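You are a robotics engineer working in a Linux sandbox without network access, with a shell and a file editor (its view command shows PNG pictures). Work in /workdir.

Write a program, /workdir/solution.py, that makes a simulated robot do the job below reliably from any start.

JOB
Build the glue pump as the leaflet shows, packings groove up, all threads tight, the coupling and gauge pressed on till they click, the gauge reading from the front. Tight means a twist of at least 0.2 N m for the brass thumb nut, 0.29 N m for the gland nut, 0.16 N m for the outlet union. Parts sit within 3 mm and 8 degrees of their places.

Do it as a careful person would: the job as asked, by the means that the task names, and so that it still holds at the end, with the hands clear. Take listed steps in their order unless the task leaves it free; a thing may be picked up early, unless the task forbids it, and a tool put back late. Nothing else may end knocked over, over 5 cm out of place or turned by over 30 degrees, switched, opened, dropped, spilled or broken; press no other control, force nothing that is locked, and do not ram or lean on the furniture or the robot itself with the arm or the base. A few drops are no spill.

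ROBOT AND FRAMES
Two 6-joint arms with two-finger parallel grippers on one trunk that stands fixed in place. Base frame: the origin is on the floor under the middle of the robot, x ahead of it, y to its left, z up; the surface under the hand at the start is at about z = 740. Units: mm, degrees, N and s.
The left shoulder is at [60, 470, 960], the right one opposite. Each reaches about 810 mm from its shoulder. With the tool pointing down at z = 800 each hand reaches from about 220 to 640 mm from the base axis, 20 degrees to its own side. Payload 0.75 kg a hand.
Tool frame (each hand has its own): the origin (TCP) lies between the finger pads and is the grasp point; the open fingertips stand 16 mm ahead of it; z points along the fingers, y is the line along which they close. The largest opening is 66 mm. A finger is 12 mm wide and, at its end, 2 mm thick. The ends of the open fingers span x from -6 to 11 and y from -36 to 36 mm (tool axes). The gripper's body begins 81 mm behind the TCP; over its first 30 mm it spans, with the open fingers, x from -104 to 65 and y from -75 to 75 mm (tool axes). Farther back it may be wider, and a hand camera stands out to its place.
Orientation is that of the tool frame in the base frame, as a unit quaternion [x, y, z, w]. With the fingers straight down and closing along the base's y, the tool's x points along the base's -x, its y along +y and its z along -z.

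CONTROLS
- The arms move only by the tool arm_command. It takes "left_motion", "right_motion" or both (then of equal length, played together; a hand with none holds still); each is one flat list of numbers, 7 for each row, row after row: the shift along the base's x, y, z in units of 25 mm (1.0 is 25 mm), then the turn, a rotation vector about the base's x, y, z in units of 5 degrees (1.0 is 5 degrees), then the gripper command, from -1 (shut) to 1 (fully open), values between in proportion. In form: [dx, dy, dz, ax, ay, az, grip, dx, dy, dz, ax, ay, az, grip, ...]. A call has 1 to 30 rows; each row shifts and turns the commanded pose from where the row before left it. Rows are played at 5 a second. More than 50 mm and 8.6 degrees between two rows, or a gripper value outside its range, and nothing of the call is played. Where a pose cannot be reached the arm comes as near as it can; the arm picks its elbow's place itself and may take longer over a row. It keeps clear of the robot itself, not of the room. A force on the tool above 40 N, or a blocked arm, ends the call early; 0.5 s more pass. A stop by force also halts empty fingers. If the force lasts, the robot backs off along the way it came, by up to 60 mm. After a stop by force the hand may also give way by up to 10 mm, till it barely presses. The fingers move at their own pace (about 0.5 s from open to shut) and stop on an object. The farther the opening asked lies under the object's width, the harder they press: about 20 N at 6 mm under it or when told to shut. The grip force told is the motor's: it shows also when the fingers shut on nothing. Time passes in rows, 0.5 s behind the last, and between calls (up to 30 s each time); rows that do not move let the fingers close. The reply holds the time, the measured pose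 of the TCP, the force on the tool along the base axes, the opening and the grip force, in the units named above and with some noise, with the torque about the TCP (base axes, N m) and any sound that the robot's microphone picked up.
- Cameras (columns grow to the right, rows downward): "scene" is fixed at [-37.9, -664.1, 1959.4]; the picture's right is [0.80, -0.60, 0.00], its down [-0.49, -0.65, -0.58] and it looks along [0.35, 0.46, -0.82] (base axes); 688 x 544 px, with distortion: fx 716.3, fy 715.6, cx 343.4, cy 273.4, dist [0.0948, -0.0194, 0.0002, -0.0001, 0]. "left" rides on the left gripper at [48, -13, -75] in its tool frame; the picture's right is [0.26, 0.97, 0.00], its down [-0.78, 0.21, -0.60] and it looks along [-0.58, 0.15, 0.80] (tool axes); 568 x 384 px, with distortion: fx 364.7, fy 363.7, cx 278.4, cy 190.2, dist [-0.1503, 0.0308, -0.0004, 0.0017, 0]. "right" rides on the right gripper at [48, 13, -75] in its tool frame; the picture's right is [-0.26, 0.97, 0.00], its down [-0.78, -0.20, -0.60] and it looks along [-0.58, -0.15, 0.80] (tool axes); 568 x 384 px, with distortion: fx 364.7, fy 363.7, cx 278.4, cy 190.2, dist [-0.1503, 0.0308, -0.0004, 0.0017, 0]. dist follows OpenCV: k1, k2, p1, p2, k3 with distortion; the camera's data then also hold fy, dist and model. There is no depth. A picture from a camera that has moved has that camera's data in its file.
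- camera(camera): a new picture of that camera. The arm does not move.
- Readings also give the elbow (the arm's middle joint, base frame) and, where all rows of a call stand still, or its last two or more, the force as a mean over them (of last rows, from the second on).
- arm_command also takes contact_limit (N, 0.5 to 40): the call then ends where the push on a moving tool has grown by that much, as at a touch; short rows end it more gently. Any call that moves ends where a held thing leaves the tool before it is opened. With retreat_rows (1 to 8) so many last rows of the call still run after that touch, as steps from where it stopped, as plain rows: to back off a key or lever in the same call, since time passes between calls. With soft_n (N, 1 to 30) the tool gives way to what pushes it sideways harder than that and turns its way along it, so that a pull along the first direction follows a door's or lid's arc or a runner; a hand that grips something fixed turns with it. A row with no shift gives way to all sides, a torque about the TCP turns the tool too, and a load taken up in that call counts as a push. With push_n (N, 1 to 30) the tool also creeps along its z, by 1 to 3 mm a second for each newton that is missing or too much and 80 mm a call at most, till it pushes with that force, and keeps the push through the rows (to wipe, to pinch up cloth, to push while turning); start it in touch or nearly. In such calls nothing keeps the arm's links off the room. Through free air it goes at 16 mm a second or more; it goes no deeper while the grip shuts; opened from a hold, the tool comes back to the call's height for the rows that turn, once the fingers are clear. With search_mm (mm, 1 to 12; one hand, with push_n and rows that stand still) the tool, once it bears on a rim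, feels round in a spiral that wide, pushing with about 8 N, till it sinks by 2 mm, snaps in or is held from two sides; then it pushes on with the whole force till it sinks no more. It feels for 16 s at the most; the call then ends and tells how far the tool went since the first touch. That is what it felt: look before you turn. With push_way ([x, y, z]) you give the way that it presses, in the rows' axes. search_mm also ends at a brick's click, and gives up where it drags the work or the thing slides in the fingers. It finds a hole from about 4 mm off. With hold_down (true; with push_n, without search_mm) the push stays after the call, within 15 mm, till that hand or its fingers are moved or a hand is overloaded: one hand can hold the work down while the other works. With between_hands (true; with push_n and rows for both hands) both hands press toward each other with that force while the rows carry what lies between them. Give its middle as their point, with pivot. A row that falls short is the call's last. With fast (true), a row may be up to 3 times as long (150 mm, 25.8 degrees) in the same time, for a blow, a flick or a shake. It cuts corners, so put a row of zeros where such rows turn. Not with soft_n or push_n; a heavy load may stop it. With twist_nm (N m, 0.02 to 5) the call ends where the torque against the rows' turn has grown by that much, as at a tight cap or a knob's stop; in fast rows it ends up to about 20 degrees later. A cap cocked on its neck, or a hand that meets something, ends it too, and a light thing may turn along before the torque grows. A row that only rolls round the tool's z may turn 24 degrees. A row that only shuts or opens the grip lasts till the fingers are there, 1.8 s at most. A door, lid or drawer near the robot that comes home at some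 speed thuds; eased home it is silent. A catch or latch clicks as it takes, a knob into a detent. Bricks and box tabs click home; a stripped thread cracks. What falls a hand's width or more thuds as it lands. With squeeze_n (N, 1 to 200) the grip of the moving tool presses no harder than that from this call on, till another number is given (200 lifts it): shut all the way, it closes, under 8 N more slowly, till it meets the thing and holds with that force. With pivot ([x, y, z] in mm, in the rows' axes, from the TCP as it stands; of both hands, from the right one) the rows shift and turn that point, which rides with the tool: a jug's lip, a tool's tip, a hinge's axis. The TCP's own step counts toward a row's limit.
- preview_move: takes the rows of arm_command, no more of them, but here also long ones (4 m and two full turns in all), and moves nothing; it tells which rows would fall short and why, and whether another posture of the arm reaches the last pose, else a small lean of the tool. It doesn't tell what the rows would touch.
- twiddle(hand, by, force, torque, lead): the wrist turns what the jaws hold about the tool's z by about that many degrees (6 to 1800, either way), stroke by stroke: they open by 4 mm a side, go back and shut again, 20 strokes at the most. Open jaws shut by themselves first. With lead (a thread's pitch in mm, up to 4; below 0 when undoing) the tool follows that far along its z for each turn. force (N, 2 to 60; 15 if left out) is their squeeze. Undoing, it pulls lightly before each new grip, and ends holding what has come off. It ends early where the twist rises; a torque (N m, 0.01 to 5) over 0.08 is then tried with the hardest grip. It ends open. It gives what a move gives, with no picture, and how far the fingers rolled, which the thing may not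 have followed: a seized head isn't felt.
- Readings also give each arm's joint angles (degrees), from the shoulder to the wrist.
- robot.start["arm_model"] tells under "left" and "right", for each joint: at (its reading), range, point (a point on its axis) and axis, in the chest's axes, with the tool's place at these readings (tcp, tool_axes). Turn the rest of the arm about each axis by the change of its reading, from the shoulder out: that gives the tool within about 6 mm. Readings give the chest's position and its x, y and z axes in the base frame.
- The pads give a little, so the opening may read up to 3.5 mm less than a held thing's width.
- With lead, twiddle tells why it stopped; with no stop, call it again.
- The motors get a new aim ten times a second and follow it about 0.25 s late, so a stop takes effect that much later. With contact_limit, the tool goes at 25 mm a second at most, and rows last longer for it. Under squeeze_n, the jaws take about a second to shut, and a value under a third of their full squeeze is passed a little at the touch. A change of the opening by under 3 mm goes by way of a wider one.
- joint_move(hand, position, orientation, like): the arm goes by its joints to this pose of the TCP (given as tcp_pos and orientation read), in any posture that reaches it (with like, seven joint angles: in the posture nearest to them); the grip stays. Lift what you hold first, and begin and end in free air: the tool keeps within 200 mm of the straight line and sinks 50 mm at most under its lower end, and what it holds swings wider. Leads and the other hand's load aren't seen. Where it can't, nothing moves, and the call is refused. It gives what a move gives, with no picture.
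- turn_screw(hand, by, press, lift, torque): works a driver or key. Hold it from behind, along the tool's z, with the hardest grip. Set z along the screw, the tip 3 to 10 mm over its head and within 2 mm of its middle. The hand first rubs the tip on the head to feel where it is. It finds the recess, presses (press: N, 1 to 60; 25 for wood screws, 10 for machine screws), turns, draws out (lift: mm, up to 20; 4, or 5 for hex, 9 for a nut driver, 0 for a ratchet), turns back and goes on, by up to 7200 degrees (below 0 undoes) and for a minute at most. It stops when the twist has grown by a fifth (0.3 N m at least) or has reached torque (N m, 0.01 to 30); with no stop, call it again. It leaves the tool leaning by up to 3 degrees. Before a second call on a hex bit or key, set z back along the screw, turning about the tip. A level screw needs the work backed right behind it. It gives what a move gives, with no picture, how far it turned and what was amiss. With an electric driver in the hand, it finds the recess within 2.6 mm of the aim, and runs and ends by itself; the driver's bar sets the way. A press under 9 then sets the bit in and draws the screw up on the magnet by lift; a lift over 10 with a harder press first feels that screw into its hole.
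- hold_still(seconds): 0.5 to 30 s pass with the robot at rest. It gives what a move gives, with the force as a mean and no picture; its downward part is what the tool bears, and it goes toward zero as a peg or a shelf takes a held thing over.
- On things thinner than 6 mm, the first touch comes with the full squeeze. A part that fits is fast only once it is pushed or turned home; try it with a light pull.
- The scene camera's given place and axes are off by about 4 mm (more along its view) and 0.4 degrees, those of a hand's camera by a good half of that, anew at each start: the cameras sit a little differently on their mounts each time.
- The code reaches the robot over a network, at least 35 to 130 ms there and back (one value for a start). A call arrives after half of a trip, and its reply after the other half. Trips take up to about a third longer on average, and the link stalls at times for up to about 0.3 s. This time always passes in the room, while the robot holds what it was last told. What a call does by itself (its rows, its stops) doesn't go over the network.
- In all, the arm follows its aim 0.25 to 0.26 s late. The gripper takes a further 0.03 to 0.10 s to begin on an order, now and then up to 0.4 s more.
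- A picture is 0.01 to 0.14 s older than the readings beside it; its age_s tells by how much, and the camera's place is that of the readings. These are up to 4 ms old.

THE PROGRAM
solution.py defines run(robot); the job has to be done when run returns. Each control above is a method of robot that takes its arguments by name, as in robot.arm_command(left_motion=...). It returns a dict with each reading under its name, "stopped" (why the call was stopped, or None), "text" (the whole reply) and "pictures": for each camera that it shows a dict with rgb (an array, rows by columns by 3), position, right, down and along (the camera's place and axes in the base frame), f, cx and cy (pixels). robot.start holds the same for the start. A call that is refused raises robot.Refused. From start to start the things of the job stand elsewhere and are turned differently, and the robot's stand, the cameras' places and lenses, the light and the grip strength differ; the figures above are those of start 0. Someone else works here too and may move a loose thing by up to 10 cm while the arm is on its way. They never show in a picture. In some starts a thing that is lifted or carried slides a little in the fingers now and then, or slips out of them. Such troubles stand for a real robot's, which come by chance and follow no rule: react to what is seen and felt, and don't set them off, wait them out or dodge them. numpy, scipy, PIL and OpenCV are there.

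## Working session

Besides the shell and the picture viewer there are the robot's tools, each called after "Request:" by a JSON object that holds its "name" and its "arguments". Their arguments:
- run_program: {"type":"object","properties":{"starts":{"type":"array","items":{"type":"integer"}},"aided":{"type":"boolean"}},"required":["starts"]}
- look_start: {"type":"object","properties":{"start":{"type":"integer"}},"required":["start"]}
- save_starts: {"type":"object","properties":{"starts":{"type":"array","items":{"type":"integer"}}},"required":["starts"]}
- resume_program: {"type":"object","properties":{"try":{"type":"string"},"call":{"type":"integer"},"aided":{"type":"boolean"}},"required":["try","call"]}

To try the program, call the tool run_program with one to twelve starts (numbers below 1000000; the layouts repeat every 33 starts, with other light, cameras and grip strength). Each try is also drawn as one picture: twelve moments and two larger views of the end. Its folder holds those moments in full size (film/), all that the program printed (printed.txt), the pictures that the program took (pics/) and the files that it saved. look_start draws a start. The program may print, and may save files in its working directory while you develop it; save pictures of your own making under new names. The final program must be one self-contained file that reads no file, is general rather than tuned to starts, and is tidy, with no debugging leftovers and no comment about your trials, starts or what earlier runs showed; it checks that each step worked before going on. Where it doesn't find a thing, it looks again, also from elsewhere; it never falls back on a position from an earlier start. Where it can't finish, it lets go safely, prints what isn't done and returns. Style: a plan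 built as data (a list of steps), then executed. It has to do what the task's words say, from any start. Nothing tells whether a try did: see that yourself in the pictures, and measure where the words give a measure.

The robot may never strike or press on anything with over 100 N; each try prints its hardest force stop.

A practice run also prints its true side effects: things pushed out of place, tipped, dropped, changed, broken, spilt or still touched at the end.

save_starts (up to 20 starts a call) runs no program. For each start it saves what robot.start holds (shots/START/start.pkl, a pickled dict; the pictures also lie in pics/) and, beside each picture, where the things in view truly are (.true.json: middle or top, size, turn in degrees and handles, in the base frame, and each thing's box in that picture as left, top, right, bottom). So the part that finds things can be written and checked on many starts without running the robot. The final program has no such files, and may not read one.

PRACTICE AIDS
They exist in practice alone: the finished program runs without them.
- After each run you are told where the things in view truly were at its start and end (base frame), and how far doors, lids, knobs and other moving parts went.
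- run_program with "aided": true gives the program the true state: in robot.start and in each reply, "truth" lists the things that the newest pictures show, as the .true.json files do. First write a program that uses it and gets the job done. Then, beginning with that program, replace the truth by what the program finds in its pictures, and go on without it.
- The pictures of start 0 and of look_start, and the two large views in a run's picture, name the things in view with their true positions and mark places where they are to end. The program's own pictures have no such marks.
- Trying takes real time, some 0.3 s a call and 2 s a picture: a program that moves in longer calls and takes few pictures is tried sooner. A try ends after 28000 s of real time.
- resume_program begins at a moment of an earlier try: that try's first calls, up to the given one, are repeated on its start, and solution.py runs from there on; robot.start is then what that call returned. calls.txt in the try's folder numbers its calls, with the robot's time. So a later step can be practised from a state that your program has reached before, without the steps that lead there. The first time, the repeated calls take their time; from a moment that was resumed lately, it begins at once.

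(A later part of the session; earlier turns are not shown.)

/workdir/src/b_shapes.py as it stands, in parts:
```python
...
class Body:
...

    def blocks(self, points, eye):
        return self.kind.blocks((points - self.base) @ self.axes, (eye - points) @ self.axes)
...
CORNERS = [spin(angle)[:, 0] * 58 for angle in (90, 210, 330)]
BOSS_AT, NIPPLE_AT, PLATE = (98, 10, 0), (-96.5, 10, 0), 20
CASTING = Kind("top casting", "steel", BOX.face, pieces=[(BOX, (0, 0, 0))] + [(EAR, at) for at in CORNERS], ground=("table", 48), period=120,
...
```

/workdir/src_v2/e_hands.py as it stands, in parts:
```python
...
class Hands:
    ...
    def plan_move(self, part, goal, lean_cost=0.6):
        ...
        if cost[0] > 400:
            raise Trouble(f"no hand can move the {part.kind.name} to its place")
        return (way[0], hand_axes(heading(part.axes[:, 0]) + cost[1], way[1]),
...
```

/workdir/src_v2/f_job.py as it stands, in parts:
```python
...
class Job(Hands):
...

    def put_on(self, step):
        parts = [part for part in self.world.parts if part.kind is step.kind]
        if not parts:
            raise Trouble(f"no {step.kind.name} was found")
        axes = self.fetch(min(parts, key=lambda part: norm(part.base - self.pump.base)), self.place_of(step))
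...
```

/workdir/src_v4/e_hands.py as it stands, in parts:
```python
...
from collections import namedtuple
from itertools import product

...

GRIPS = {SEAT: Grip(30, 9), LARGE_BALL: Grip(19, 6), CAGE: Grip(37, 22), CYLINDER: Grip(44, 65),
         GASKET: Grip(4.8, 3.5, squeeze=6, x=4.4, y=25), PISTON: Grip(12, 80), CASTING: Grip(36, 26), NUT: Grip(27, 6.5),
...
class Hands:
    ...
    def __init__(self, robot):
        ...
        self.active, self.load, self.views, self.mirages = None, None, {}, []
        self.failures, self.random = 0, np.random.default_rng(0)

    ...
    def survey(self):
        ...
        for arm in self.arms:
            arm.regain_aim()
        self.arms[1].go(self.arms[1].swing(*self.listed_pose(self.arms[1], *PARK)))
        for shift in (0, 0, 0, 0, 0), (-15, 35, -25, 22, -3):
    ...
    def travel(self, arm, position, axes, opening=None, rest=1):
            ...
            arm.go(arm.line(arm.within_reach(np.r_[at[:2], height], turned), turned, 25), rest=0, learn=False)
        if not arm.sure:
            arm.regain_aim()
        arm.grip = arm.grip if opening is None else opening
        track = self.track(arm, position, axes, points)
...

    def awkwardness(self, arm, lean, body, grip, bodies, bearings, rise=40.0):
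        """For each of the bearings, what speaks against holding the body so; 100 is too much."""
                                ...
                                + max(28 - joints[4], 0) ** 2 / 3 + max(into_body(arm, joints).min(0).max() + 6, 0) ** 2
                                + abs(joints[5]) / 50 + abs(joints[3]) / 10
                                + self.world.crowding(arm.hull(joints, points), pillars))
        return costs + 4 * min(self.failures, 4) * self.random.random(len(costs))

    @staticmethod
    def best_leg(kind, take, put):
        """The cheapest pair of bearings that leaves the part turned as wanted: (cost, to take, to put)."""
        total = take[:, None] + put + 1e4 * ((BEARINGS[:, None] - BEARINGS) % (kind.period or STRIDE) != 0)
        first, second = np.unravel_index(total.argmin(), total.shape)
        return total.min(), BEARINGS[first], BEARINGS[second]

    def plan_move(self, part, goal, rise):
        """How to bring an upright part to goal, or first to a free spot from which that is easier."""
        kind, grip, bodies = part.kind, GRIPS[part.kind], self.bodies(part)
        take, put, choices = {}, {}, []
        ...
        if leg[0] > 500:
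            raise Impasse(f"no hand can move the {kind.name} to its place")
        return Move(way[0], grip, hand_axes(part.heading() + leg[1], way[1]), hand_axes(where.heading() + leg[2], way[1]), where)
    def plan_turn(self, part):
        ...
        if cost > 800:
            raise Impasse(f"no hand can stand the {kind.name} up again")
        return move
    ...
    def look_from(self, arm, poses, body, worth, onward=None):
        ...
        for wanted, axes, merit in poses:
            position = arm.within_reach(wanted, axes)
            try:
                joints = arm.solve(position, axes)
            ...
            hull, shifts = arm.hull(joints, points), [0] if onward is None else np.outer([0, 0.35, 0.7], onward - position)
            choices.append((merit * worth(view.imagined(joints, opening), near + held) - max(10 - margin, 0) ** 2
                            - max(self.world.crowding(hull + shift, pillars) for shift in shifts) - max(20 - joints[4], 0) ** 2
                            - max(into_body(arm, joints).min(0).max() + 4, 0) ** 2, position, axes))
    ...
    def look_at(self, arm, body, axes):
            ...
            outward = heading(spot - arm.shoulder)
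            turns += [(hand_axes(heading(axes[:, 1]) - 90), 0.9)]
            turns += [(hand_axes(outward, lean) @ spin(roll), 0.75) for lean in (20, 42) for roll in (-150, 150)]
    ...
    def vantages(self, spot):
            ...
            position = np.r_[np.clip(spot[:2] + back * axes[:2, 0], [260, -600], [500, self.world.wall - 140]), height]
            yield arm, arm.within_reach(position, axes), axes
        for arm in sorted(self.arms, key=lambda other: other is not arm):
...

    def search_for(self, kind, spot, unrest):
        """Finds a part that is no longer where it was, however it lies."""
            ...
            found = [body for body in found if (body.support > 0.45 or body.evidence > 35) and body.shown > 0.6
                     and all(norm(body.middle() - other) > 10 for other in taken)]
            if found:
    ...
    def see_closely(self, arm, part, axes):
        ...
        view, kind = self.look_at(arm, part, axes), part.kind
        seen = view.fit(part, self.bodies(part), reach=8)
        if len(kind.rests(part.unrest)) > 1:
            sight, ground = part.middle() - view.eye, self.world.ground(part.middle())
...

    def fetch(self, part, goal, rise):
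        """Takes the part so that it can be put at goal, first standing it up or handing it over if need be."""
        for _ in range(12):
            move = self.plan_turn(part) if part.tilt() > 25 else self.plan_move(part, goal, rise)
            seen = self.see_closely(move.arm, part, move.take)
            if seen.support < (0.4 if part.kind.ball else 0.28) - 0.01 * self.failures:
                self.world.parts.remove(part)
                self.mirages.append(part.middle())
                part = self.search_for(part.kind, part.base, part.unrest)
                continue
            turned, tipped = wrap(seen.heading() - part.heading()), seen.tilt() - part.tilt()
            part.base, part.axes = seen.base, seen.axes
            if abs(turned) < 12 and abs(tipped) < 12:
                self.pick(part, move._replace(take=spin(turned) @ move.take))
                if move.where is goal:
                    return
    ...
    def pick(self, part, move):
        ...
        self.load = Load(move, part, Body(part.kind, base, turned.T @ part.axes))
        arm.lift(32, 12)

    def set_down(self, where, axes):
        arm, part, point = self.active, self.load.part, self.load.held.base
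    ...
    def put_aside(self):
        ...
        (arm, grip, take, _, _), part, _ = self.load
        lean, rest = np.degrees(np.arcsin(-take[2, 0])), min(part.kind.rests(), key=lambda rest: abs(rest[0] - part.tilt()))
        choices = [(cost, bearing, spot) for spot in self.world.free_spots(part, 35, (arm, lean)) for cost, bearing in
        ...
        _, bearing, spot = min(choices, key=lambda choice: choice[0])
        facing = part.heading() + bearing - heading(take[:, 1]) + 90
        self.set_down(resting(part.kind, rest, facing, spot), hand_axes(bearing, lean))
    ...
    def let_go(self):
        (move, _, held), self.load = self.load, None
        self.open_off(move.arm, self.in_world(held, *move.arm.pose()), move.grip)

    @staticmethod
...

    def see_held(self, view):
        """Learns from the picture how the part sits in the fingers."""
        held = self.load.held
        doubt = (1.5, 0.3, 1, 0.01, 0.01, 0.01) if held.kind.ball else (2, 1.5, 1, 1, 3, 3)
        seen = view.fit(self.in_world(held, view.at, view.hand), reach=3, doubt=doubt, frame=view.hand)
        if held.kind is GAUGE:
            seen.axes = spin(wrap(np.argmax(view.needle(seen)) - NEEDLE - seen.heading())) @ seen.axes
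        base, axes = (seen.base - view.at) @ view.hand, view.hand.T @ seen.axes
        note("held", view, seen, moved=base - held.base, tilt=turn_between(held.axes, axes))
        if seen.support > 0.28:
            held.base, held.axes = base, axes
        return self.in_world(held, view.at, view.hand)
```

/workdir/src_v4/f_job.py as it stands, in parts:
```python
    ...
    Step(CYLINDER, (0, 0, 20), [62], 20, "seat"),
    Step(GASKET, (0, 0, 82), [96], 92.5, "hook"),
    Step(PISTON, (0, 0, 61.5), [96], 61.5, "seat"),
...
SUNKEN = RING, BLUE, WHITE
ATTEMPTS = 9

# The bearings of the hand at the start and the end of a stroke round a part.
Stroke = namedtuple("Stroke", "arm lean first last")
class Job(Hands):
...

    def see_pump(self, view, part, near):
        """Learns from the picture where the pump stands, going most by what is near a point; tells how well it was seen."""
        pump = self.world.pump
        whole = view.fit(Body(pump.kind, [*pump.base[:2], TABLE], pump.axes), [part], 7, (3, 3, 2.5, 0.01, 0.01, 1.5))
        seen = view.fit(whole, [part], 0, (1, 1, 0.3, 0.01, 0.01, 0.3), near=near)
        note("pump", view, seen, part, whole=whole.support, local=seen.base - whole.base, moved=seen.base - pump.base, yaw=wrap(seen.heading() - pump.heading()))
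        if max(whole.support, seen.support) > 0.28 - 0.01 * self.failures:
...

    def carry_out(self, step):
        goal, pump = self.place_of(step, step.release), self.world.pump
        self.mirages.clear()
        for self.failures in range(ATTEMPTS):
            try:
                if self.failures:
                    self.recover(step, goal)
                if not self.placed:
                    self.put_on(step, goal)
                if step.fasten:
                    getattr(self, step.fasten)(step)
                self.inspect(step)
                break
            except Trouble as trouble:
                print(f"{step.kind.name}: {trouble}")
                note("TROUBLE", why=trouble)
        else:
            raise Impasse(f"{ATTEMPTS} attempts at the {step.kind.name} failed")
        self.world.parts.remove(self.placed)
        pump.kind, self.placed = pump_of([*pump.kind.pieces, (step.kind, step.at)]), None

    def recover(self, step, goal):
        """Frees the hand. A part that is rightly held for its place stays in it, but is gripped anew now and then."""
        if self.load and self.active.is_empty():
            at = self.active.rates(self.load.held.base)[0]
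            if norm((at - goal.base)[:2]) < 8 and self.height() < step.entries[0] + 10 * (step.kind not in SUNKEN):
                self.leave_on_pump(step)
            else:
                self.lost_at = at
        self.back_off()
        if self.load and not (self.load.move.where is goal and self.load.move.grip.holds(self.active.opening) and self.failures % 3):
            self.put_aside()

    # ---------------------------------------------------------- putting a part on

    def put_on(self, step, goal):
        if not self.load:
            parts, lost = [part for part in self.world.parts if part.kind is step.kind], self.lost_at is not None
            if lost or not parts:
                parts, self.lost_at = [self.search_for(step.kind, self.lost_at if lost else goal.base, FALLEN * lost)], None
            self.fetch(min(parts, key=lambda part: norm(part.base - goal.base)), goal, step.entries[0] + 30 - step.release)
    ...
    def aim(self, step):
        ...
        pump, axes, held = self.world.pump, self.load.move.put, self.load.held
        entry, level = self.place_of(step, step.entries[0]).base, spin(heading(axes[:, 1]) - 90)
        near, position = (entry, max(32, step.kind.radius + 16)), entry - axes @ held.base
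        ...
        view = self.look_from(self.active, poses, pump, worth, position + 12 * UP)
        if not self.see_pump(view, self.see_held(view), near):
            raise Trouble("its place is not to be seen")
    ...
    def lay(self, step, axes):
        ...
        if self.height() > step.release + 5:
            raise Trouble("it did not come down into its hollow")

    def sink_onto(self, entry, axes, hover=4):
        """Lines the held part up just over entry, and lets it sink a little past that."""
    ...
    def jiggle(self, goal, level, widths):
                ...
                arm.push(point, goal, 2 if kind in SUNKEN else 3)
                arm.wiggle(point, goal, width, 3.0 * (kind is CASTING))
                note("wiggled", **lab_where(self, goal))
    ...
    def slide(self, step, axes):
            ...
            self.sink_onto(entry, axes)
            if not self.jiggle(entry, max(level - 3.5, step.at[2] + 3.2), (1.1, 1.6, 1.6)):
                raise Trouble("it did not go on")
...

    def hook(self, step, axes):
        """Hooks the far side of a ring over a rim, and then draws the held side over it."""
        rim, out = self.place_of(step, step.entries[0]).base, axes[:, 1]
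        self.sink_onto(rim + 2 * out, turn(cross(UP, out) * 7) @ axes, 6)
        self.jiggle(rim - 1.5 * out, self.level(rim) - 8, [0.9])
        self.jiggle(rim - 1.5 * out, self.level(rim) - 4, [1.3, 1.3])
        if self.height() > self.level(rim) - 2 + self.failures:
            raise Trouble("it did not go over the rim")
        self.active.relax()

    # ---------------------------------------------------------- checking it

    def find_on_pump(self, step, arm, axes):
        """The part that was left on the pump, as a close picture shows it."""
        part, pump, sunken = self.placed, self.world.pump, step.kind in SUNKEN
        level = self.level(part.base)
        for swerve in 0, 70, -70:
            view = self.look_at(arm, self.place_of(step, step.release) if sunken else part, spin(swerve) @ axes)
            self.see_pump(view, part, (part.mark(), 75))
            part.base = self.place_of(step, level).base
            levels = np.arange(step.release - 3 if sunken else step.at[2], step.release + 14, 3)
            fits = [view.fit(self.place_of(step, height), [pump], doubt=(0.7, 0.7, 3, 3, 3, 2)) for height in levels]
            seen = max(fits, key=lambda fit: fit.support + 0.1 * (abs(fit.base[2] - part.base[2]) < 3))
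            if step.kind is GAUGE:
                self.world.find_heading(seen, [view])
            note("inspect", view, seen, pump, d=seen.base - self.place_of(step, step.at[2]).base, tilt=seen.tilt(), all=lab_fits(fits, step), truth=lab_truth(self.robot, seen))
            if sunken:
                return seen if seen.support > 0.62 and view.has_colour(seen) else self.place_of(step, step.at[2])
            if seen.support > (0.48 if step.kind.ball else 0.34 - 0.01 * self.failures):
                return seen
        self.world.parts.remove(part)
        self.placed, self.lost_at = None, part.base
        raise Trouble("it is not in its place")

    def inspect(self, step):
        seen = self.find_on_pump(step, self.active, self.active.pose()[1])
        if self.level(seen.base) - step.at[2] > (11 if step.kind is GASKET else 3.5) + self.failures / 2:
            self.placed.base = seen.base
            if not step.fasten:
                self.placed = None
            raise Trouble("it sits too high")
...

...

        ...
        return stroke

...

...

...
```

```bash
cd /workdir; cat > tmp/p2.py <<'E'
import sys; sys.path[:0]=['/workdir/dev']
from ed import *
sub(B,"BOSS_AT, NIPPLE_AT, PLATE = (98, 10, 0), (-96.5, 10, 0), 20","BOSS_AT, NIPPLE_AT, PLATE = (97.2, 10, 0), (-96.8, 10, 0), 20")
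# ---- hands
sub(H,"from itertools import product","from itertools import islice, product")
sub(H,"SEAT: Grip(30, 9)","SEAT: Grip(30, 10)")
sub(H,"self.failures, self.random = 0, np.random.default_rng(0)","self.failures, self.setbacks = 0, []")
sub(H,'''        if not arm.sure:
            arm.regain_aim()
''','''        arm.regain_aim()
''')
sub(H,'''    def awkwardness(self''','''    def misgivings(self, arm, position, axes, radius):
        """A penalty for poses like those in which the present step has failed before."""
        return sum((45 * np.exp(-(norm(turn_between(axes, turned)) / 30) ** 2) + 12 * (abs(lean_of(axes) - lean_of(turned)) < 4))
                   * np.exp(-(norm((position - at)[:2]) / radius) ** 2) for other, at, turned in self.setbacks if other is arm)

    def awkwardness(self''')
sub(H,'''                                + abs(joints[5]) / 50 + abs(joints[3]) / 10
''','''                                + abs(joints[5]) / 50 + abs(joints[3]) / 10 + self.misgivings(arm, position, axes, 70)
''')
sub(H,'''        return costs + 4 * min(self.failures, 4) * self.random.random(len(costs))
''','''        return costs

    def best_hold(self, body, grip, bodies):
        """The handiest way to reach a round body, as upright as may be: (cost, arm, the tool's axes)."""
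        choices = []
        for lean in LEANS:
            if all(cost > lean ** 2 / 40 for cost, _, _ in choices):
                for arm in self.arms:
                    costs = self.awkwardness(arm, lean, body, grip, bodies, BEARINGS, 25) + lean ** 2 / 40 + 8 * (arm is not self.active)
                    choices.append((costs.min(), arm, hand_axes(BEARINGS[costs.argmin()], lean)))
        return min(choices, key=lambda choice: choice[0])
''')
sub(H,'''raise Impasse(f"no hand can move the''','''raise Trouble(f"no hand can move the''')
sub(H,'''raise Impasse(f"no hand can stand the''','''raise Trouble(f"no hand can stand the''')
sub(H,'''            position = arm.within_reach(wanted, axes)
''','''            position = arm.within_reach(wanted, axes, REACH - 10)
''')
sub(H,'''            choices.append((merit * worth(view.imagined(joints, opening), near + held) - max(10 - margin, 0) ** 2
''','''            choices.append((merit * worth(view.imagined(joints, opening), near + held) - 4 * max(10 - margin, 0) ** 2
                            - self.misgivings(arm, position, axes, 20) / 2
''')
sub(H,"hand_axes(heading(axes[:, 1]) - 90), 0.9","hand_axes(bearing_of(axes)), 0.9")
sub(H,'''            yield arm, arm.within_reach(position, axes), axes''','''            yield arm, arm.within_reach(position, axes, REACH - 15), axes''')
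sub(H,'''    def search_for(self''','''    def find_pump(self):
        """Finds the pump anew from above, for it may have been shifted."""
        pump = self.world.pump
        for vantage in islice(self.vantages(pump.point(*PLATE_MIDDLE)), 1, 5):
            self.travel(*vantage, WIDEST, rest=2)
            view, stood = self.look(vantage[0]), Body(pump.kind, [*pump.base[:2], TABLE], pump.axes)
            plate = view.plate_near(stood)
            seen = view.best_fit([stood] + [plate.turned(by * UP, plate.base) for by in range(-4, 5, 2)], self.bodies(pump), reach=10)
            note("refind", view, seen, moved=seen.base - pump.base, yaw=wrap(seen.heading() - pump.heading()))
            if seen.support > 0.35 and seen.evidence > 15:
                pump.base, pump.axes = seen.base, spin(seen.heading())
                return
        raise Trouble("the pump is not to be seen")

    def search_for(self''')
sub(H,'''                     and all(norm(body.middle() - other) > 10 for other in taken)]''',
'''                     and all(norm(body.middle() - other) > 10 for other in taken) and self.world.room(body.base[None]) > 3]''')
between(H,"        seen = view.fit(part, self.bodies(part), reach=8)","        if len(kind.rests(",'''        guesses = [part.turned(by * UP, part.base) for by in (range(-60, 60, 6) if kind is CASTING else [0])]
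        if kind.ball and part.unrest:
            guesses.append(Body(kind, part.base + 8 * UP))
        seen = view.best_fit(guesses, self.bodies(part), reach=8)
''')
sub(H,'''            move = self.plan_turn(part) if part.tilt() > 25 else self.plan_move(part, goal, rise)
            seen = self.see_closely(move.arm, part, move.take)
            if seen.support < (0.4 if part.kind.ball else 0.28) - 0.01 * self.failures:
                self.world.parts.remove(part)
                self.mirages.append(part.middle())
                part = self.search_for(part.kind, part.base, part.unrest)
                continue
            turned, tipped = wrap(seen.heading() - part.heading()), seen.tilt() - part.tilt()
''','''            try:
                move = self.plan_turn(part) if part.tilt() > 25 else self.plan_move(part, goal, rise)
            except Trouble:
                self.doubt(part)
                raise
            seen = self.see_closely(move.arm, part, move.take)
            if seen.support < (0.4 if part.kind.ball else 0.28) - 0.01 * self.failures - 0.02 * min(len(self.mirages), 3):
                self.doubt(part)
                part = self.search_for(part.kind, part.base, part.unrest)
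                continue
            turned, tipped = wrap(seen.heading() - part.heading()), seen.tilt() - part.tilt()
''')
sub(H,'''    def fetch(self''','''    def doubt(self, part):
        """Forgets a part that is not where, or not as, it was believed to be."""
        self.world.parts.remove(part)
        self.mirages.append(part.middle())

    def fetch(self''')
sub(H,'''        arm.lift(32, 12)

''','''        arm.expect_new_load()
        arm.lift(32, 12)

    def turn_load(self, rise):
        """Chooses anew the side from which the held part is to be put in its place."""
        arm, grip, _, put, where = move = self.load.move
        bearings = bearing_of(put) + np.arange(0, 360, where.kind.period or STRIDE)
        costs = self.awkwardness(arm, lean_of(put), where, grip, self.bodies(), bearings, rise)
        self.load = self.load._replace(move=move._replace(put=hand_axes(bearings[costs.argmin()], lean_of(put))))

''')
sub(H,"lean, rest = np.degrees(np.arcsin(-take[2, 0])), min(","lean, rest = lean_of(take), min(")
sub(H,"part.heading() + bearing - heading(take[:, 1]) + 90","part.heading() + bearing - bearing_of(take)")
sub(H,'''        (move, _, held), self.load = self.load, None
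''','''        (move, _, held), self.load = self.load, None
        move.arm.expect_new_load()
''')
i=open(H).read().index("    def see_held("); s=open(H).read()[:i]
open(H,'w').write(s+'''    def see_held(self, view):
        """Learns from the picture how the part sits in the fingers, in which it may have slid or swung."""
        held, kind, tips = self.load.held, self.load.held.kind, view.at + (TIPS - 4) * view.hand[:, 2]
        guess, doubt = self.in_world(held, view.at, view.hand), (1.2, 0.3, 1, 0.01, 0.01, 0.01) if kind.ball else (2, 1.5, 1, 1, 3, 3)
        turned = [guess.turned(by * guess.axes[:, 2], guess.base) for by in (range(-18, 19, 6) if kind is CASTING else [0])]
        seen = view.best_fit(turned, reach=2 if kind.ball else 3, doubt=doubt, frame=view.hand)
        if seen.support < 0.5 and not kind.ball:
            swung = view.best_fit([guess.turned(by * view.hand[:, 1], tips) for by in (-14, -7, 0, 7, 14)], reach=6, doubt=doubt, frame=view.hand)
            seen = swung if swung.support > seen.support + 0.08 else seen
        if kind is GAUGE:
            seen.axes = spin(wrap(np.argmax(view.needle(seen)) - NEEDLE - seen.heading())) @ seen.axes
        base, axes = (seen.base - view.at) @ view.hand, view.hand.T @ seen.axes
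        note("held", view, seen, moved=base - held.base, tilt=turn_between(held.axes, axes))
        if seen.support > (0.45 if kind.ball else 0.28):
            held.base, held.axes = base, axes
        return self.in_world(held, view.at, view.hand)
''')
E
python3 tmp/p2.py; grep -h "held \[" runs/03[3-6]*/notes.txt | sed 's/^[0-9]* held \[\([a-z ]*\) \[.*\] s\([0-9.]*\) v.*/\1 \2/' | python3 -c "
import sys,collections,numpy as np
D=collections.defaultdict(list)
for l in sys.stdin: *k,v=l.split(); D[' '.join(k)].append(float(v))
for k,v in D.items(): print(k,len(v),np.sort(v)[:7],np.median(v))"; grep -h "held \[[a-z]* ball" runs/03[3-6]*/notes.txt | sed 's/.*held \[\([a-z]*\) .*\] s/\1 s/; s/tilt.*//' | sort
```

```text
valve seat 51 [0.58 0.6  0.6  0.6  0.6  0.61 0.61] 0.7
large ball 21 [0.21 0.27 0.27 0.28 0.29 0.29 0.29] 0.34
ball cage 23 [0.6  0.6  0.62 0.63 0.65 0.66 0.66] 0.69
cylinder 21 [0.33 0.39 0.4  0.44 0.45 0.47 0.51] 0.58
gasket 24 [0.18 0.48 0.5  0.52 0.52 0.55 0.57] 0.625
piston 22 [0.35 0.49 0.5  0.6  0.67 0.69 0.7 ] 0.75
top casting 36 [0.18 0.18 0.22 0.24 0.24 0.24 0.25] 0.505
thumb nut 59 [0.43 0.44 0.5  0.5  0.56 0.61 0.64] 0.72
support ring 11 [0.48 0.52 0.54 0.54 0.54 0.55 0.55] 0.55
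blue packing 18 [0.34 0.37 0.4  0.43 0.43 0.45 0.46] 0.5
white packing 9 [0.41 0.51 0.55 0.56 0.57 0.6  0.61] 0.57
gland nut 9 [0.43 0.61 0.61 0.62 0.63 0.68 0.7 ] 0.63
coupling 9 [0.47 0.69 0.72 0.73 0.75 0.76 0.77] 0.75
small ball 21 [0.22 0.29 0.31 0.34 0.35 0.35 0.35] 0.4
outlet union 24 [0.3  0.47 0.48 0.48 0.49 0.5  0.52] 0.55
gauge 20 [0.31 0.33 0.33 0.35 0.41 0.43 0.44] 0.495
large s0.21 v0.71] moved=[ 0.7 -1.9 -0.3] 
large s0.27 v0.70] moved=[ 3.4 -2.9  0.2] 
large s0.27 v0.71] moved=[ 2.2 -2.2 -0.3] 
large s0.28 v0.70] moved=[0.6 1.7 0.2] 
large s0.29 v0.67] moved=[ 3.9 -3.4 -0.3] 
large s0.29 v0.69] moved=[ 3.4 -2.7 -0.1] 
large s0.29 v0.71] moved=[ 3.8  1.5 -1.6] 
large s0.30 v0.71] moved=[ 3.0 -2.9 -0.1] 
large s0.33 v0.69] moved=[ 3.9 -2.3 -0.7] 
large s0.34 v0.64] moved=[ 3.8 -1.8 -0.5] 
large s0.34 v0.71] moved=[ 0.5 -2.2  0.3] 
large s0.34 v0.71] moved=[-0.1 -1.2 -0.2] 
large s0.35 v0.70] moved=[ 0.5 -1.9  0.5] 
large s0.35 v0.71] moved=[ 3.8 -2.1 -0.4] 
large s0.37 v0.69] moved=[ 2.6  2.9 -0.7] 
large s0.37 v0.72] moved=[ 3.3 -2.1  0.2] 
large s0.38 v0.66] moved=[ 3.3 -1.7 -0.2] 
large s0.38 v0.68] moved=[ 3.1 -1.5 -0.8] 
large s0.39 v0.72] moved=[ 4.0 -1.7  0.0] 
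large s0.39 v0.73] moved=[ 2.5 -2.1 -0.1] 
large s0.45 v0.68] moved=[ 3.7 -1.9 -0.5] 
small s0.22 v0.60] moved=[-5.9 -2.1  3.0] 
small s0.29 v0.65] moved=[-1.0  0.8  0.2] 
small s0.31 v0.62] moved=[-0.0 -0.2 -0.1] 
small s0.34 v0.53] moved=[ 4.2 -0.5 -2.8] 
small s0.35 v0.59] moved=[ 3.7 -0.1 -1.6] 
small s0.35 v0.62] moved=[-0.4  0.4 -0.0] 
small s0.35 v0.66] moved=[ 2.8  1.1 -1.2] 
small s0.37 v0.56] moved=[ 1.7 -2.2 -0.1] 
small s0.38 v0.63] moved=[-0.3  0.1 -0.0] 
small s0.40 v0.55] moved=[ 1.9 -1.2 -0.5] 
small s0.40 v0.56] moved=[-2.2 -0.7  1.2] 
small s0.40 v0.62] moved=[ 1.4  3.2 -0.9] 
small s0.40 v0.62] moved=[ 1.4 -2.6  0.4] 
small s0.40 v0.65] moved=[-0.7  0.2  0.1] 
small s0.41 v0.59] moved=[ 0.0 -0.5  0.0] 
small s0.42 v0.56] moved=[ 4.1  1.9 -2.5] 
small s0.42 v0.60] moved=[-0.0  0.1  0.1] 
small s0.42 v0.62] moved=[ 1.5 -2.8  0.2] 
small s0.46 v0.57] moved=[-2.2  0.1  0.3] 
small s0.48 v0.59] moved=[-0.0 -0.2  0.1] 
small s0.51 v0.56] moved=[-0.1  0.3  0.0] 
```

```bash
cd /workdir; cat > tmp/g5.py <<'E'
import sys; sys.path[:0]=['/workdir/tmp']
from g1 import *
ims=[]
for K in LARGE_BALL,SMALL_BALL:
  for d,n,l,v,bs in list(cases(K,'held','036*'))[:12]:
    b=Body(K,*bs[0][1:]); m=np.array(re.search(r'moved=\[([^]]*)\]',l)[1].split(),float); g=Body(K,b.base-v.hand@m,b.axes)
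    im=cv2.resize(np.ascontiguousarray(v.rgb[::-1,::-1,::-1]),None,fx=3,fy=3,interpolation=cv2.INTER_CUBIC); W=np.array([567,383])
    c=(W-v.pixels(g.middle())+.5)*3-.5; r=K.ball*364/norm(g.middle()-v.eye)*3
    to=(v.eye-g.middle())/norm(v.eye-g.middle()); u=cross(to,UP); u/=norm(u); w=cross(to,u)
    for a in np.arange(0,6.28,.26):
        p=(W-v.pixels(g.middle()+K.ball*(np.cos(a)*u+np.sin(a)*w))+.5)*3; cv2.circle(im,tuple(p.astype(int).tolist()),2,(255,0,255),-1)
    im=cv2.getRectSubPix(im,(280,280),(float(c[0]),float(c[1]))); cv2.putText(im,d[4:]+' '+str(m),(5,20),0,.5,(0,255,255),1); ims.append(im)
sheet(ims,6,'/workdir/tmp/a.jpg',1)
E
python3 tmp/g5.py
```

```text
(no output)
```

View /workdir/tmp/a.jpg

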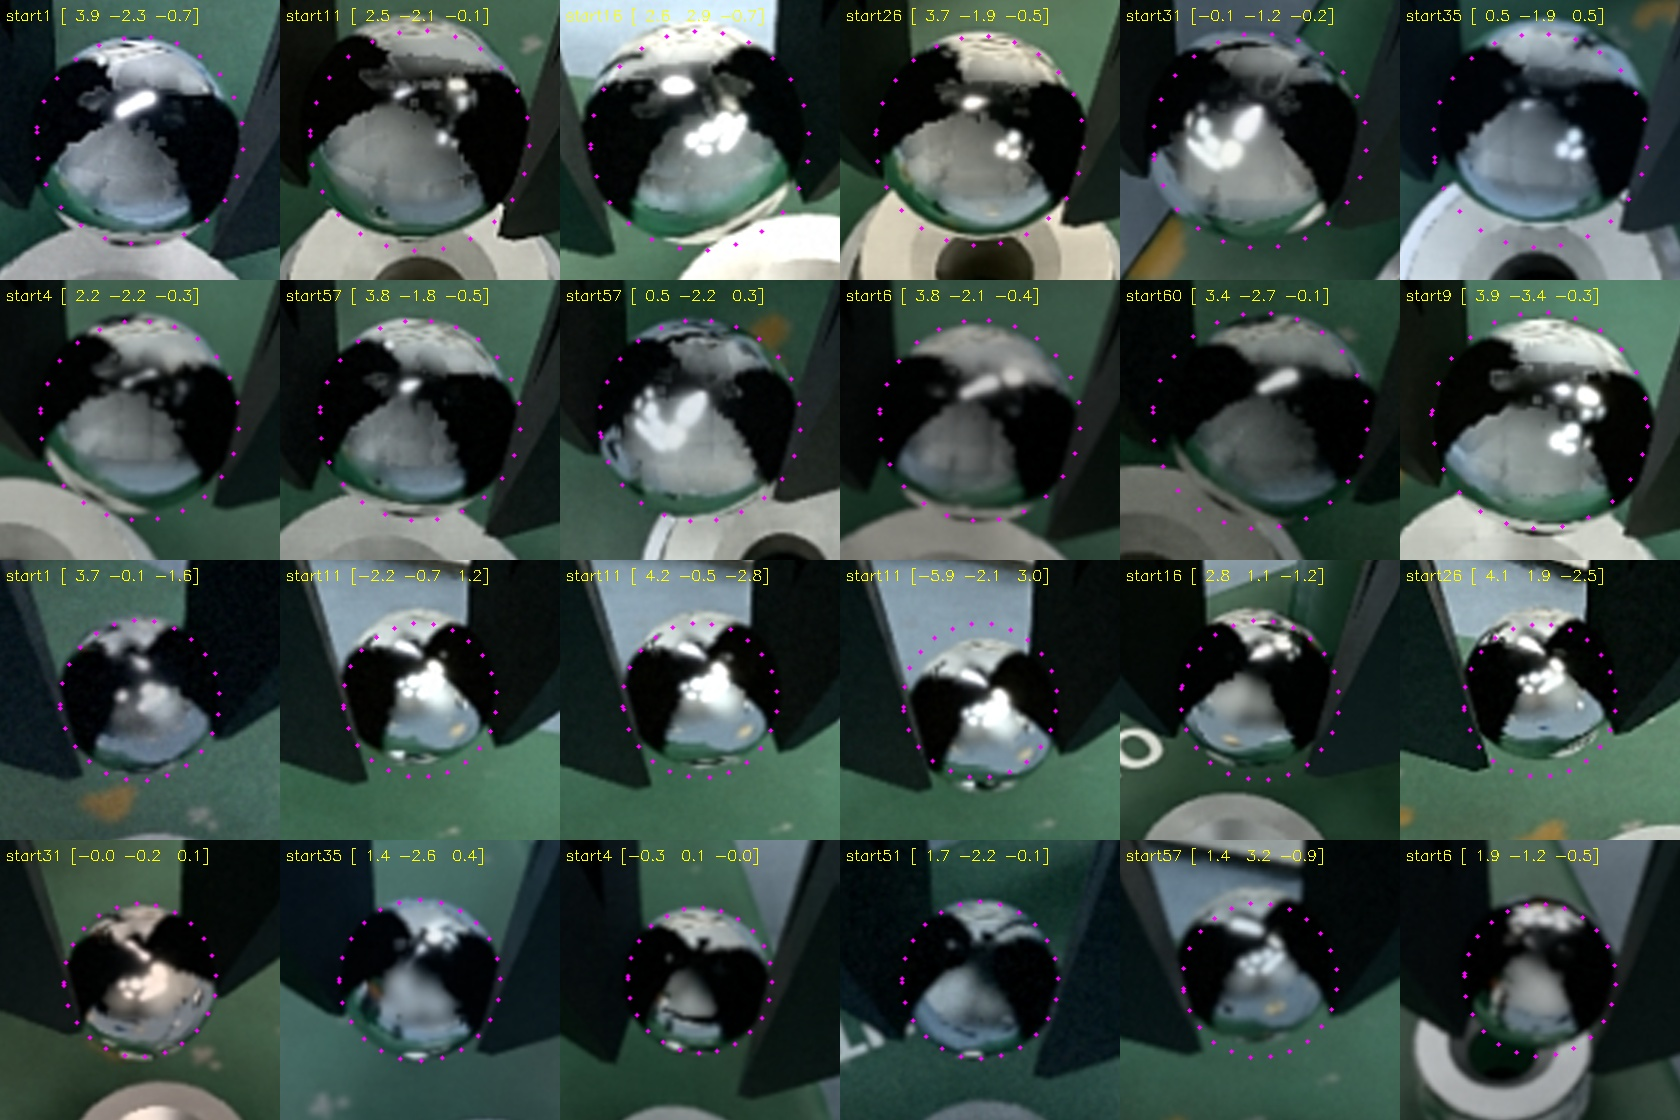

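```bash
cd /workdir; cat > tmp/p3.py <<'E'
import sys; sys.path[:0]=['/workdir/dev']
from ed import *
i=open(H).read().index("    def see_held("); s=open(H).read()[:i]
open(H,'w').write(s+'''    def see_held(self, view):
        """Learns from the picture how the part sits in the fingers, in which it may have slid or swung."""
        held, tips = self.load.held, view.at + (TIPS - 4) * view.hand[:, 2]
        guess, options = self.in_world(held, view.at, view.hand), dict(doubt=(2, 1.5, 1, 1, 3, 3), frame=view.hand)
        if held.kind.ball:
            return guess  # it mirrors the fingers, and shows no clear edge between them
        seen = view.best_fit(guess.swivelled(18), reach=3, **options)
        if seen.support < 0.5:
            swung = view.best_fit([guess.turned(by * view.hand[:, 1], tips) for by in (-14, -7, 0, 7, 14)], reach=6, **options)
            seen = swung if swung.support > seen.support + 0.08 else seen
        if held.kind is GAUGE:
            seen.axes = spin(wrap(np.argmax(view.needle(seen)) - NEEDLE - seen.heading())) @ seen.axes
        base, axes = (seen.base - view.at) @ view.hand, view.hand.T @ seen.axes
        note("held", view, seen, moved=base - held.base, tilt=turn_between(held.axes, axes))
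        if seen.support > 0.28:
            held.base, held.axes = base, axes
        return self.in_world(held, view.at, view.hand)
''')
sub(B,'''    def blocks(self, points, eye):''','''    def swivelled(self, most):
        """The body, and if it is not round, the same turned about its axis by up to so many degrees."""
        return [self.turned(by * self.axes[:, 2], self.base) for by in (range(-most, most + 1, 6) if self.kind.pieces else [0])]

    def blocks(self, points, eye):''')
sub(H,'''        guesses = [part.turned(by * UP, part.base) for by in (range(-60, 60, 6) if kind is CASTING else [0])]
        if kind.ball and part.unrest:
            guesses.append(Body(kind, part.base + 8 * UP))
        seen = view.best_fit(guesses, self.bodies(part), reach=8)
''','''        raised = [Body(kind, part.base + 8 * UP)] if kind.ball and part.unrest else []
        seen = view.best_fit(part.swivelled(60) + raised, self.bodies(part), reach=8)
''')
# ---- job
sub(J,'[96], 92.5, "hook")','[96], 92.5, "hook", "tamp")')
sub(J,"(3, 3, 2.5, 0.01, 0.01, 1.5))","(3, 3, 1.5, 0.01, 0.01, 0.8))")
between(J,"    def carry_out(self","    # ---------------------------------------------------------- putting",'''    def carry_out(self, step):
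        pump, self.mirages, self.setbacks = self.world.pump, [], []
        for self.failures in range(ATTEMPTS):
            try:
                if self.failures:
                    self.recover(step)
                if not self.placed:
                    self.put_on(step)
                if step.fasten:
                    getattr(self, step.fasten)(step)
                self.inspect(step)
                break
            except Trouble as trouble:
                self.note_setback(step.kind, trouble)
        else:
            raise Impasse(f"{ATTEMPTS} attempts at the {step.kind.name} failed")
        self.world.parts.remove(self.placed)
        pump.kind, self.placed = pump_of([*pump.kind.pieces, (step.kind, step.at)]), None

    def note_setback(self, kind, trouble):
        print(f"{kind.name}: {trouble}")
        note("TROUBLE", why=trouble)
        if self.active:
            self.setbacks.append((self.active, *self.active.pose()))

    def recover(self, step):
        """Frees the hand. A part that is rightly held for its place stays in it, but is gripped anew every other time."""
        place = self.place_of(step, step.release).base
        if self.load and self.active.is_empty():
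            at = self.active.rates(self.load.held.base)[0]
            if norm((at - place)[:2]) < 8 and self.height() < step.entries[0] + 10 * (step.kind not in SUNKEN):
                self.leave_on_pump(step)
            else:
                self.lost_at = at
        self.back_off()
        if self.load:
            move = self.load.move
            if self.failures % 2 and norm(move.where.base - place) < 15 and move.grip.holds(self.active.opening):
                return self.turn_load(step.entries[0] + 30 - step.release)
            self.put_aside()
        if self.lost_at is None or self.failures > 1:
            self.find_pump()
            if self.placed:
                self.placed.base[:2] = self.place_of(step, 0).base[:2]

    # ---------------------------------------------------------- getting the foot within reach

    def overreach(self, shift):
        """How far beyond easy reach the farthest place on the pump would lie, were that shifted so."""
        return max(min(norm((self.place_of(step, 0).base + shift - arm.shoulder)[:2]) for arm in self.arms)
                   - 590 - min(norm(step.at[:2]) * 0.6, 45) for step in PLAN)

    def draw_nearer(self):
        """Draws the foot a little toward the arms, by a stud, if they would have to work on it at full stretch."""
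        pump, pillars = self.world.pump, pillars_of(self.bodies(self.world.pump))

        def drawbacks(shift):
            gap = (self.world.from_plate(np.c_[pillars[:, :2], 0 * pillars[:, 0]] - shift) - pillars[:, 2]).min()
            return max(self.overreach(shift), 0) + norm(shift) / 10 + max(20 - gap, 0) ** 2 / 4 + 1e3 * (gap < 8)

        if self.overreach(0) < 30:
            return
        shifts = [spin(bearing)[:, 0] * length for bearing in BEARINGS for length in range(0, FOOT_SHIFT + 1, 4)]
        goal = pump.point(*PLATE_MIDDLE) + min(shifts, key=drawbacks)
        for self.failures in range(4):
            try:
                if self.failures:
                    self.back_off()
                    self.find_pump()
                shift = goal - pump.point(*PLATE_MIDDLE)
                note("draw", shift=shift, over=self.overreach(0), to=self.overreach(shift), yaw=pump.heading())
                if norm(shift) < 9 or self.failures == 3:
                    return
                self.drag(shift)
            except Trouble as trouble:
                self.note_setback(FOOT, trouble)

    def drag(self, shift):
        """Pulls at the stud that is handiest and turns the foot least."""
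        pump, grip, choices = self.world.pump, Grip(13, 42, 20, x=2), []
        for at in CORNERS:
            stud = Body(STUD, pump.point(*at))
            cost, arm, axes = self.best_hold(stud, grip, self.bodies())
            choices.append((cost + cross(stud.base - pump.point(*PLATE_MIDDLE), shift)[2] ** 2 / 5e4, arm, axes, at))
        cost, arm, axes, at = min(choices, key=lambda choice: choice[0])
        stud = Body(STUD, pump.point(*at))
        self.see_pump(self.look_at(arm, stud, axes), [], (stud.mark(), 110))
        stud.base[:2] = pump.point(*at)[:2]
        self.reach_round(arm, stud, grip, axes)
        self.close_on(arm, stud, grip)
        position, axes = arm.pose()
        for _ in range(2):
            arm.go(arm.line(position + shift, axes, 5), learn=False)
        note("dragged", cost=cost, arm=arm.name, lean=lean_of(axes), at=at, went=arm.pose()[0] - position, F=arm.reply[arm.name + "_contact_force"], op=arm.opening)
        arm.relax()
        pump.base[:2] += (arm.pose()[0] - position)[:2]
        self.open_off(arm, stud, grip)

''')
sub(J,"ATTEMPTS = 9\n","ATTEMPTS = 9\nFOOT_SHIFT = 40\n")
sub(J,'''    def see_pump(self, view, part, near):''','''    def see_pump(self, view, others, near):''')
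sub(J,"pump.axes), [part], 7,","pump.axes), others, 7,")
sub(J,"view.fit(whole, [part], 0,","view.fit(whole, others, 0,")
sub(J,'note("pump", view, seen, part,','note("pump", view, seen, *others,')
sub(J,"self.see_pump(view, self.see_held(view), near)","self.see_pump(view, [self.see_held(view)], near)")
sub(J,'''    def put_on(self, step, goal):
        if not self.load:
''','''    def put_on(self, step):
        if not self.load:
            goal = self.place_of(step, step.release)
''')
sub(J,"spin(heading(axes[:, 1]) - 90)","spin(bearing_of(axes))")
sub(J,"middle + wrap(heading(stroke.arm.pose()[1][:, 1]) - 90 - middle)","middle + wrap(bearing_of(stroke.arm.pose()[1]) - middle)")
sub(J,'''            raise Trouble("it did not come down into its hollow")
''','''            raise Trouble("it did not come down into its hollow")
        arm.relax()
''')
sub(J,"arm.wiggle(point, goal, width, 3.0 * (kind is CASTING))","arm.wiggle(point, goal, width, 2.8 * width * (kind is CASTING))")
sub(J,'''            if not self.jiggle(entry, max(level - 3.5, step.at[2] + 3.2), (1.1, 1.6, 1.6)):''',
'''            depth, widths = (6.5, (1.1, 1.4, 1.7, 2)) if step.kind is CASTING else (3.5, (1.1, 1.6, 1.6))
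            if not self.jiggle(entry, max(level - depth, step.at[2] + 3.2), widths):''')
between(J,"    def hook(self","    # ---------------------------------------------------------- making it fast",'''    def hook(self, step, axes):
        """Hooks the far side of a ring over a rim, and then draws the held side over it."""
        arm, point, rim, out = self.active, self.load.held.base, self.place_of(step, step.entries[0]).base, axes[:, 1]
        steep, flat = (turn(cross(UP, out) * tilt) @ axes for tilt in (10, 4))
        arm.go(arm.line(rim + 3 * out + 12 * UP - steep @ point, steep, 15))
        arm.trim(point, rim + 3 * out, 0.6)
        arm.descend(point, rim + 3 * out + 0.5 * UP)
        note("hover", **lab_where(self, rim))
        for height, turned in (0.5, steep), (-6, flat):
            arm.go(arm.line(rim - 3 * out + height * UP - turned @ point, turned, 2.5), learn=False)
            note("hook", out=out, **lab_where(self, rim))
        if not self.jiggle(rim - 2 * out, self.level(rim) - 3.5, [1.1]) and self.height() > self.level(rim) + 1 + self.failures:
            raise Trouble("it did not go over the rim")
        arm.relax()

    # ---------------------------------------------------------- checking it

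    def poses_on_pump(self, step):
        """The ways in which the part may have come to lie on the pump."""
        lowest = step.release - 3 if step.kind in SUNKEN else step.at[2]
        poses = [pose for level in np.arange(lowest, step.release + 14, 3) for pose in self.place_of(step, level).swivelled(24)]
        if step.kind is GASKET:
            poses += [Body(GASKET, self.place_of(step, level).base + aside * way, turn(tilt * cross(UP, way)))
                      for tilt, level, aside in ((9, 86, 0), (16, 89, 0.7), (22, 92, 2.7), (6, 95, 0)) for way in CIRCLE]
        return poses

    def find_on_pump(self, step, arm, axes):
        """The part that was left on the pump, as a close picture shows it."""
        part, pump, sunken = self.placed, self.world.pump, step.kind in SUNKEN
        level = self.level(part.base)
        doubt = {GASKET: (2, 2, 3, 6, 6, 1), GAUGE: (2, 2, 2, 2, 2, 1)}.get(step.kind, (0.7, 0.7, 3, 3, 3, 2))
        for swerve in 0, 70, -70:
            if swerve > 0:
                self.find_pump()
                part.base = self.place_of(step, level).base
            view = self.look_at(arm, self.place_of(step, step.release) if sunken else part, spin(swerve) @ axes)
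            self.see_pump(view, [part], (part.mark(), 75))
            part.base = self.place_of(step, level).base
            fits = [view.fit(pose, [pump], 3 * (step.kind is GAUGE), doubt) for pose in self.poses_on_pump(step)]
            seen = max(fits, key=lambda fit: fit.support + 0.1 * (abs(fit.base[2] - part.base[2]) < 3 and step.kind is not GASKET))
            if step.kind is GAUGE:
                self.world.find_heading(seen, [view])
            note("inspect", view, seen, pump, d=seen.base - self.place_of(step, step.at[2]).base, tilt=seen.tilt(), yaw=wrap(seen.heading() - pump.heading()), all=lab_fits(fits[:9], step), truth=lab_truth(self.robot, seen))
            if sunken:
                return seen if seen.support > 0.62 and view.has_colour(seen) else self.place_of(step, step.at[2])
            if seen.support > (0.48 if step.kind.ball else 0.34) - 0.01 * self.failures:
                return seen
        if self.turned < 360:
            self.world.parts.remove(part)
            self.placed, self.lost_at = None, part.base
        raise Trouble("it is not to be seen in its place")

    def inspect(self, step):
        """Looks whether the part sits right; if not, a part that is not made fast will be taken off again."""
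        seen, kind = self.find_on_pump(step, self.active, self.active.pose()[1]), step.kind
        high = self.level(seen.base) - step.at[2] - (10 if kind is GASKET else 6 if kind.ball or kind is GAUGE else 3.5)
        askew = abs(wrap(seen.heading() - self.world.pump.heading(), kind.period)) - 3.5 if kind.period else 0
        if max(high, askew) > self.failures / 2:
            self.placed.base, self.placed.axes = seen.base, spin(seen.heading())
            if not step.fasten:
                self.placed = None
            raise Trouble("it sits too high" if high > askew else "it is turned askew")

''')
sub(J,'''    def plan_strokes(self''','''    def tamp(self, step):
        """Pushes the high side of a ring outward and down, till all of it lies below the rim that it is hooked over."""
        grip = Grip(0, 0, 3)
        for depth in 0, 2, 4, 6:
            seen = self.find_on_pump(step, self.active, self.active.pose()[1])
            out, rim = spin(heading(-seen.axes[:, 2]))[:, 0], self.place_of(step, step.entries[0]).base
            spot = Body(GASKET, seen.base + seen.axes @ (25 * out @ spin(0) + 8 * UP) if False else seen.base + turn(-seen.tilt() * cross(UP, out)) @ (25 * out + 8 * UP))
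            if spot.base[2] < rim[2] + 3:
                return
            if norm((seen.base - rim)[:2]) > 6:
                break
            _, arm, axes = self.best_hold(spot, grip, self.bodies(self.placed))
            self.reach_round(arm, spot, grip, axes)
            position, axes = arm.pose()
            arm.go(arm.line(position + 3 * out + (rim[2] - spot.base[2] - 1 - depth) * UP, axes, 2), learn=False)
            note("tamp", arm=arm.name, lean=lean_of(axes), out=out, top=spot.base - rim, went=arm.pose()[0] - position, F=arm.reply[arm.name + "_contact_force"])
            arm.relax()
            arm.lift(18, 9, learn=False)
        self.placed.base, self.placed = seen.base, None
        raise Trouble("it stays cocked on the rim")

    def plan_strokes(self''')
sub(J,"seen.base + seen.axes @ (25 * out @ spin(0) + 8 * UP) if False else ","")
sub(J,'''        return stroke

''','''        if cost > 900:
            raise Trouble("no hand gets round it")
        return stroke

''')
sub(J,'''            arm.set_grip(grip.open)
            arm.go(self.circle(stroke, grip, stroke.first, 22)''','''            arm.set_grip(grip.open)
            arm.regain_aim()
            arm.go(self.circle(stroke, grip, stroke.first, 22)''')
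sub(J,'''        job.survey()
''','''        job.survey()
        job.draw_nearer()
''')
sub('/workdir/dev/lab.py',"job.survey()","job.survey(); job.draw_nearer()")
E
python3 tmp/p3.py; sed -n '/def tamp/,/def plan_strokes/p' src/f_job.py
```

```text
    def tamp(self, step):
        """Pushes the high side of a ring outward and down, till all of it lies below the rim that it is hooked over."""
        grip = Grip(0, 0, 3)
        for depth in 0, 2, 4, 6:
            seen = self.find_on_pump(step, self.active, self.active.pose()[1])
            out, rim = spin(heading(-seen.axes[:, 2]))[:, 0], self.place_of(step, step.entries[0]).base
            spot = Body(GASKET, seen.base + turn(-seen.tilt() * cross(UP, out)) @ (25 * out + 8 * UP))
            if spot.base[2] < rim[2] + 3:
                return
            if norm((seen.base - rim)[:2]) > 6:
                break
            _, arm, axes = self.best_hold(spot, grip, self.bodies(self.placed))
            self.reach_round(arm, spot, grip, axes)
            position, axes = arm.pose()
            arm.go(arm.line(position + 3 * out + (rim[2] - spot.base[2] - 1 - depth) * UP, axes, 2), learn=False)
            note("tamp", arm=arm.name, lean=lean_of(axes), out=out, top=spot.base - rim, went=arm.pose()[0] - position, F=arm.reply[arm.name + "_contact_force"])
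            arm.relax()
            arm.lift(18, 9, learn=False)
        self.placed.base, self.placed = seen.base, None
        raise Trouble("it stays cocked on the rim")

    def plan_strokes(self):
```

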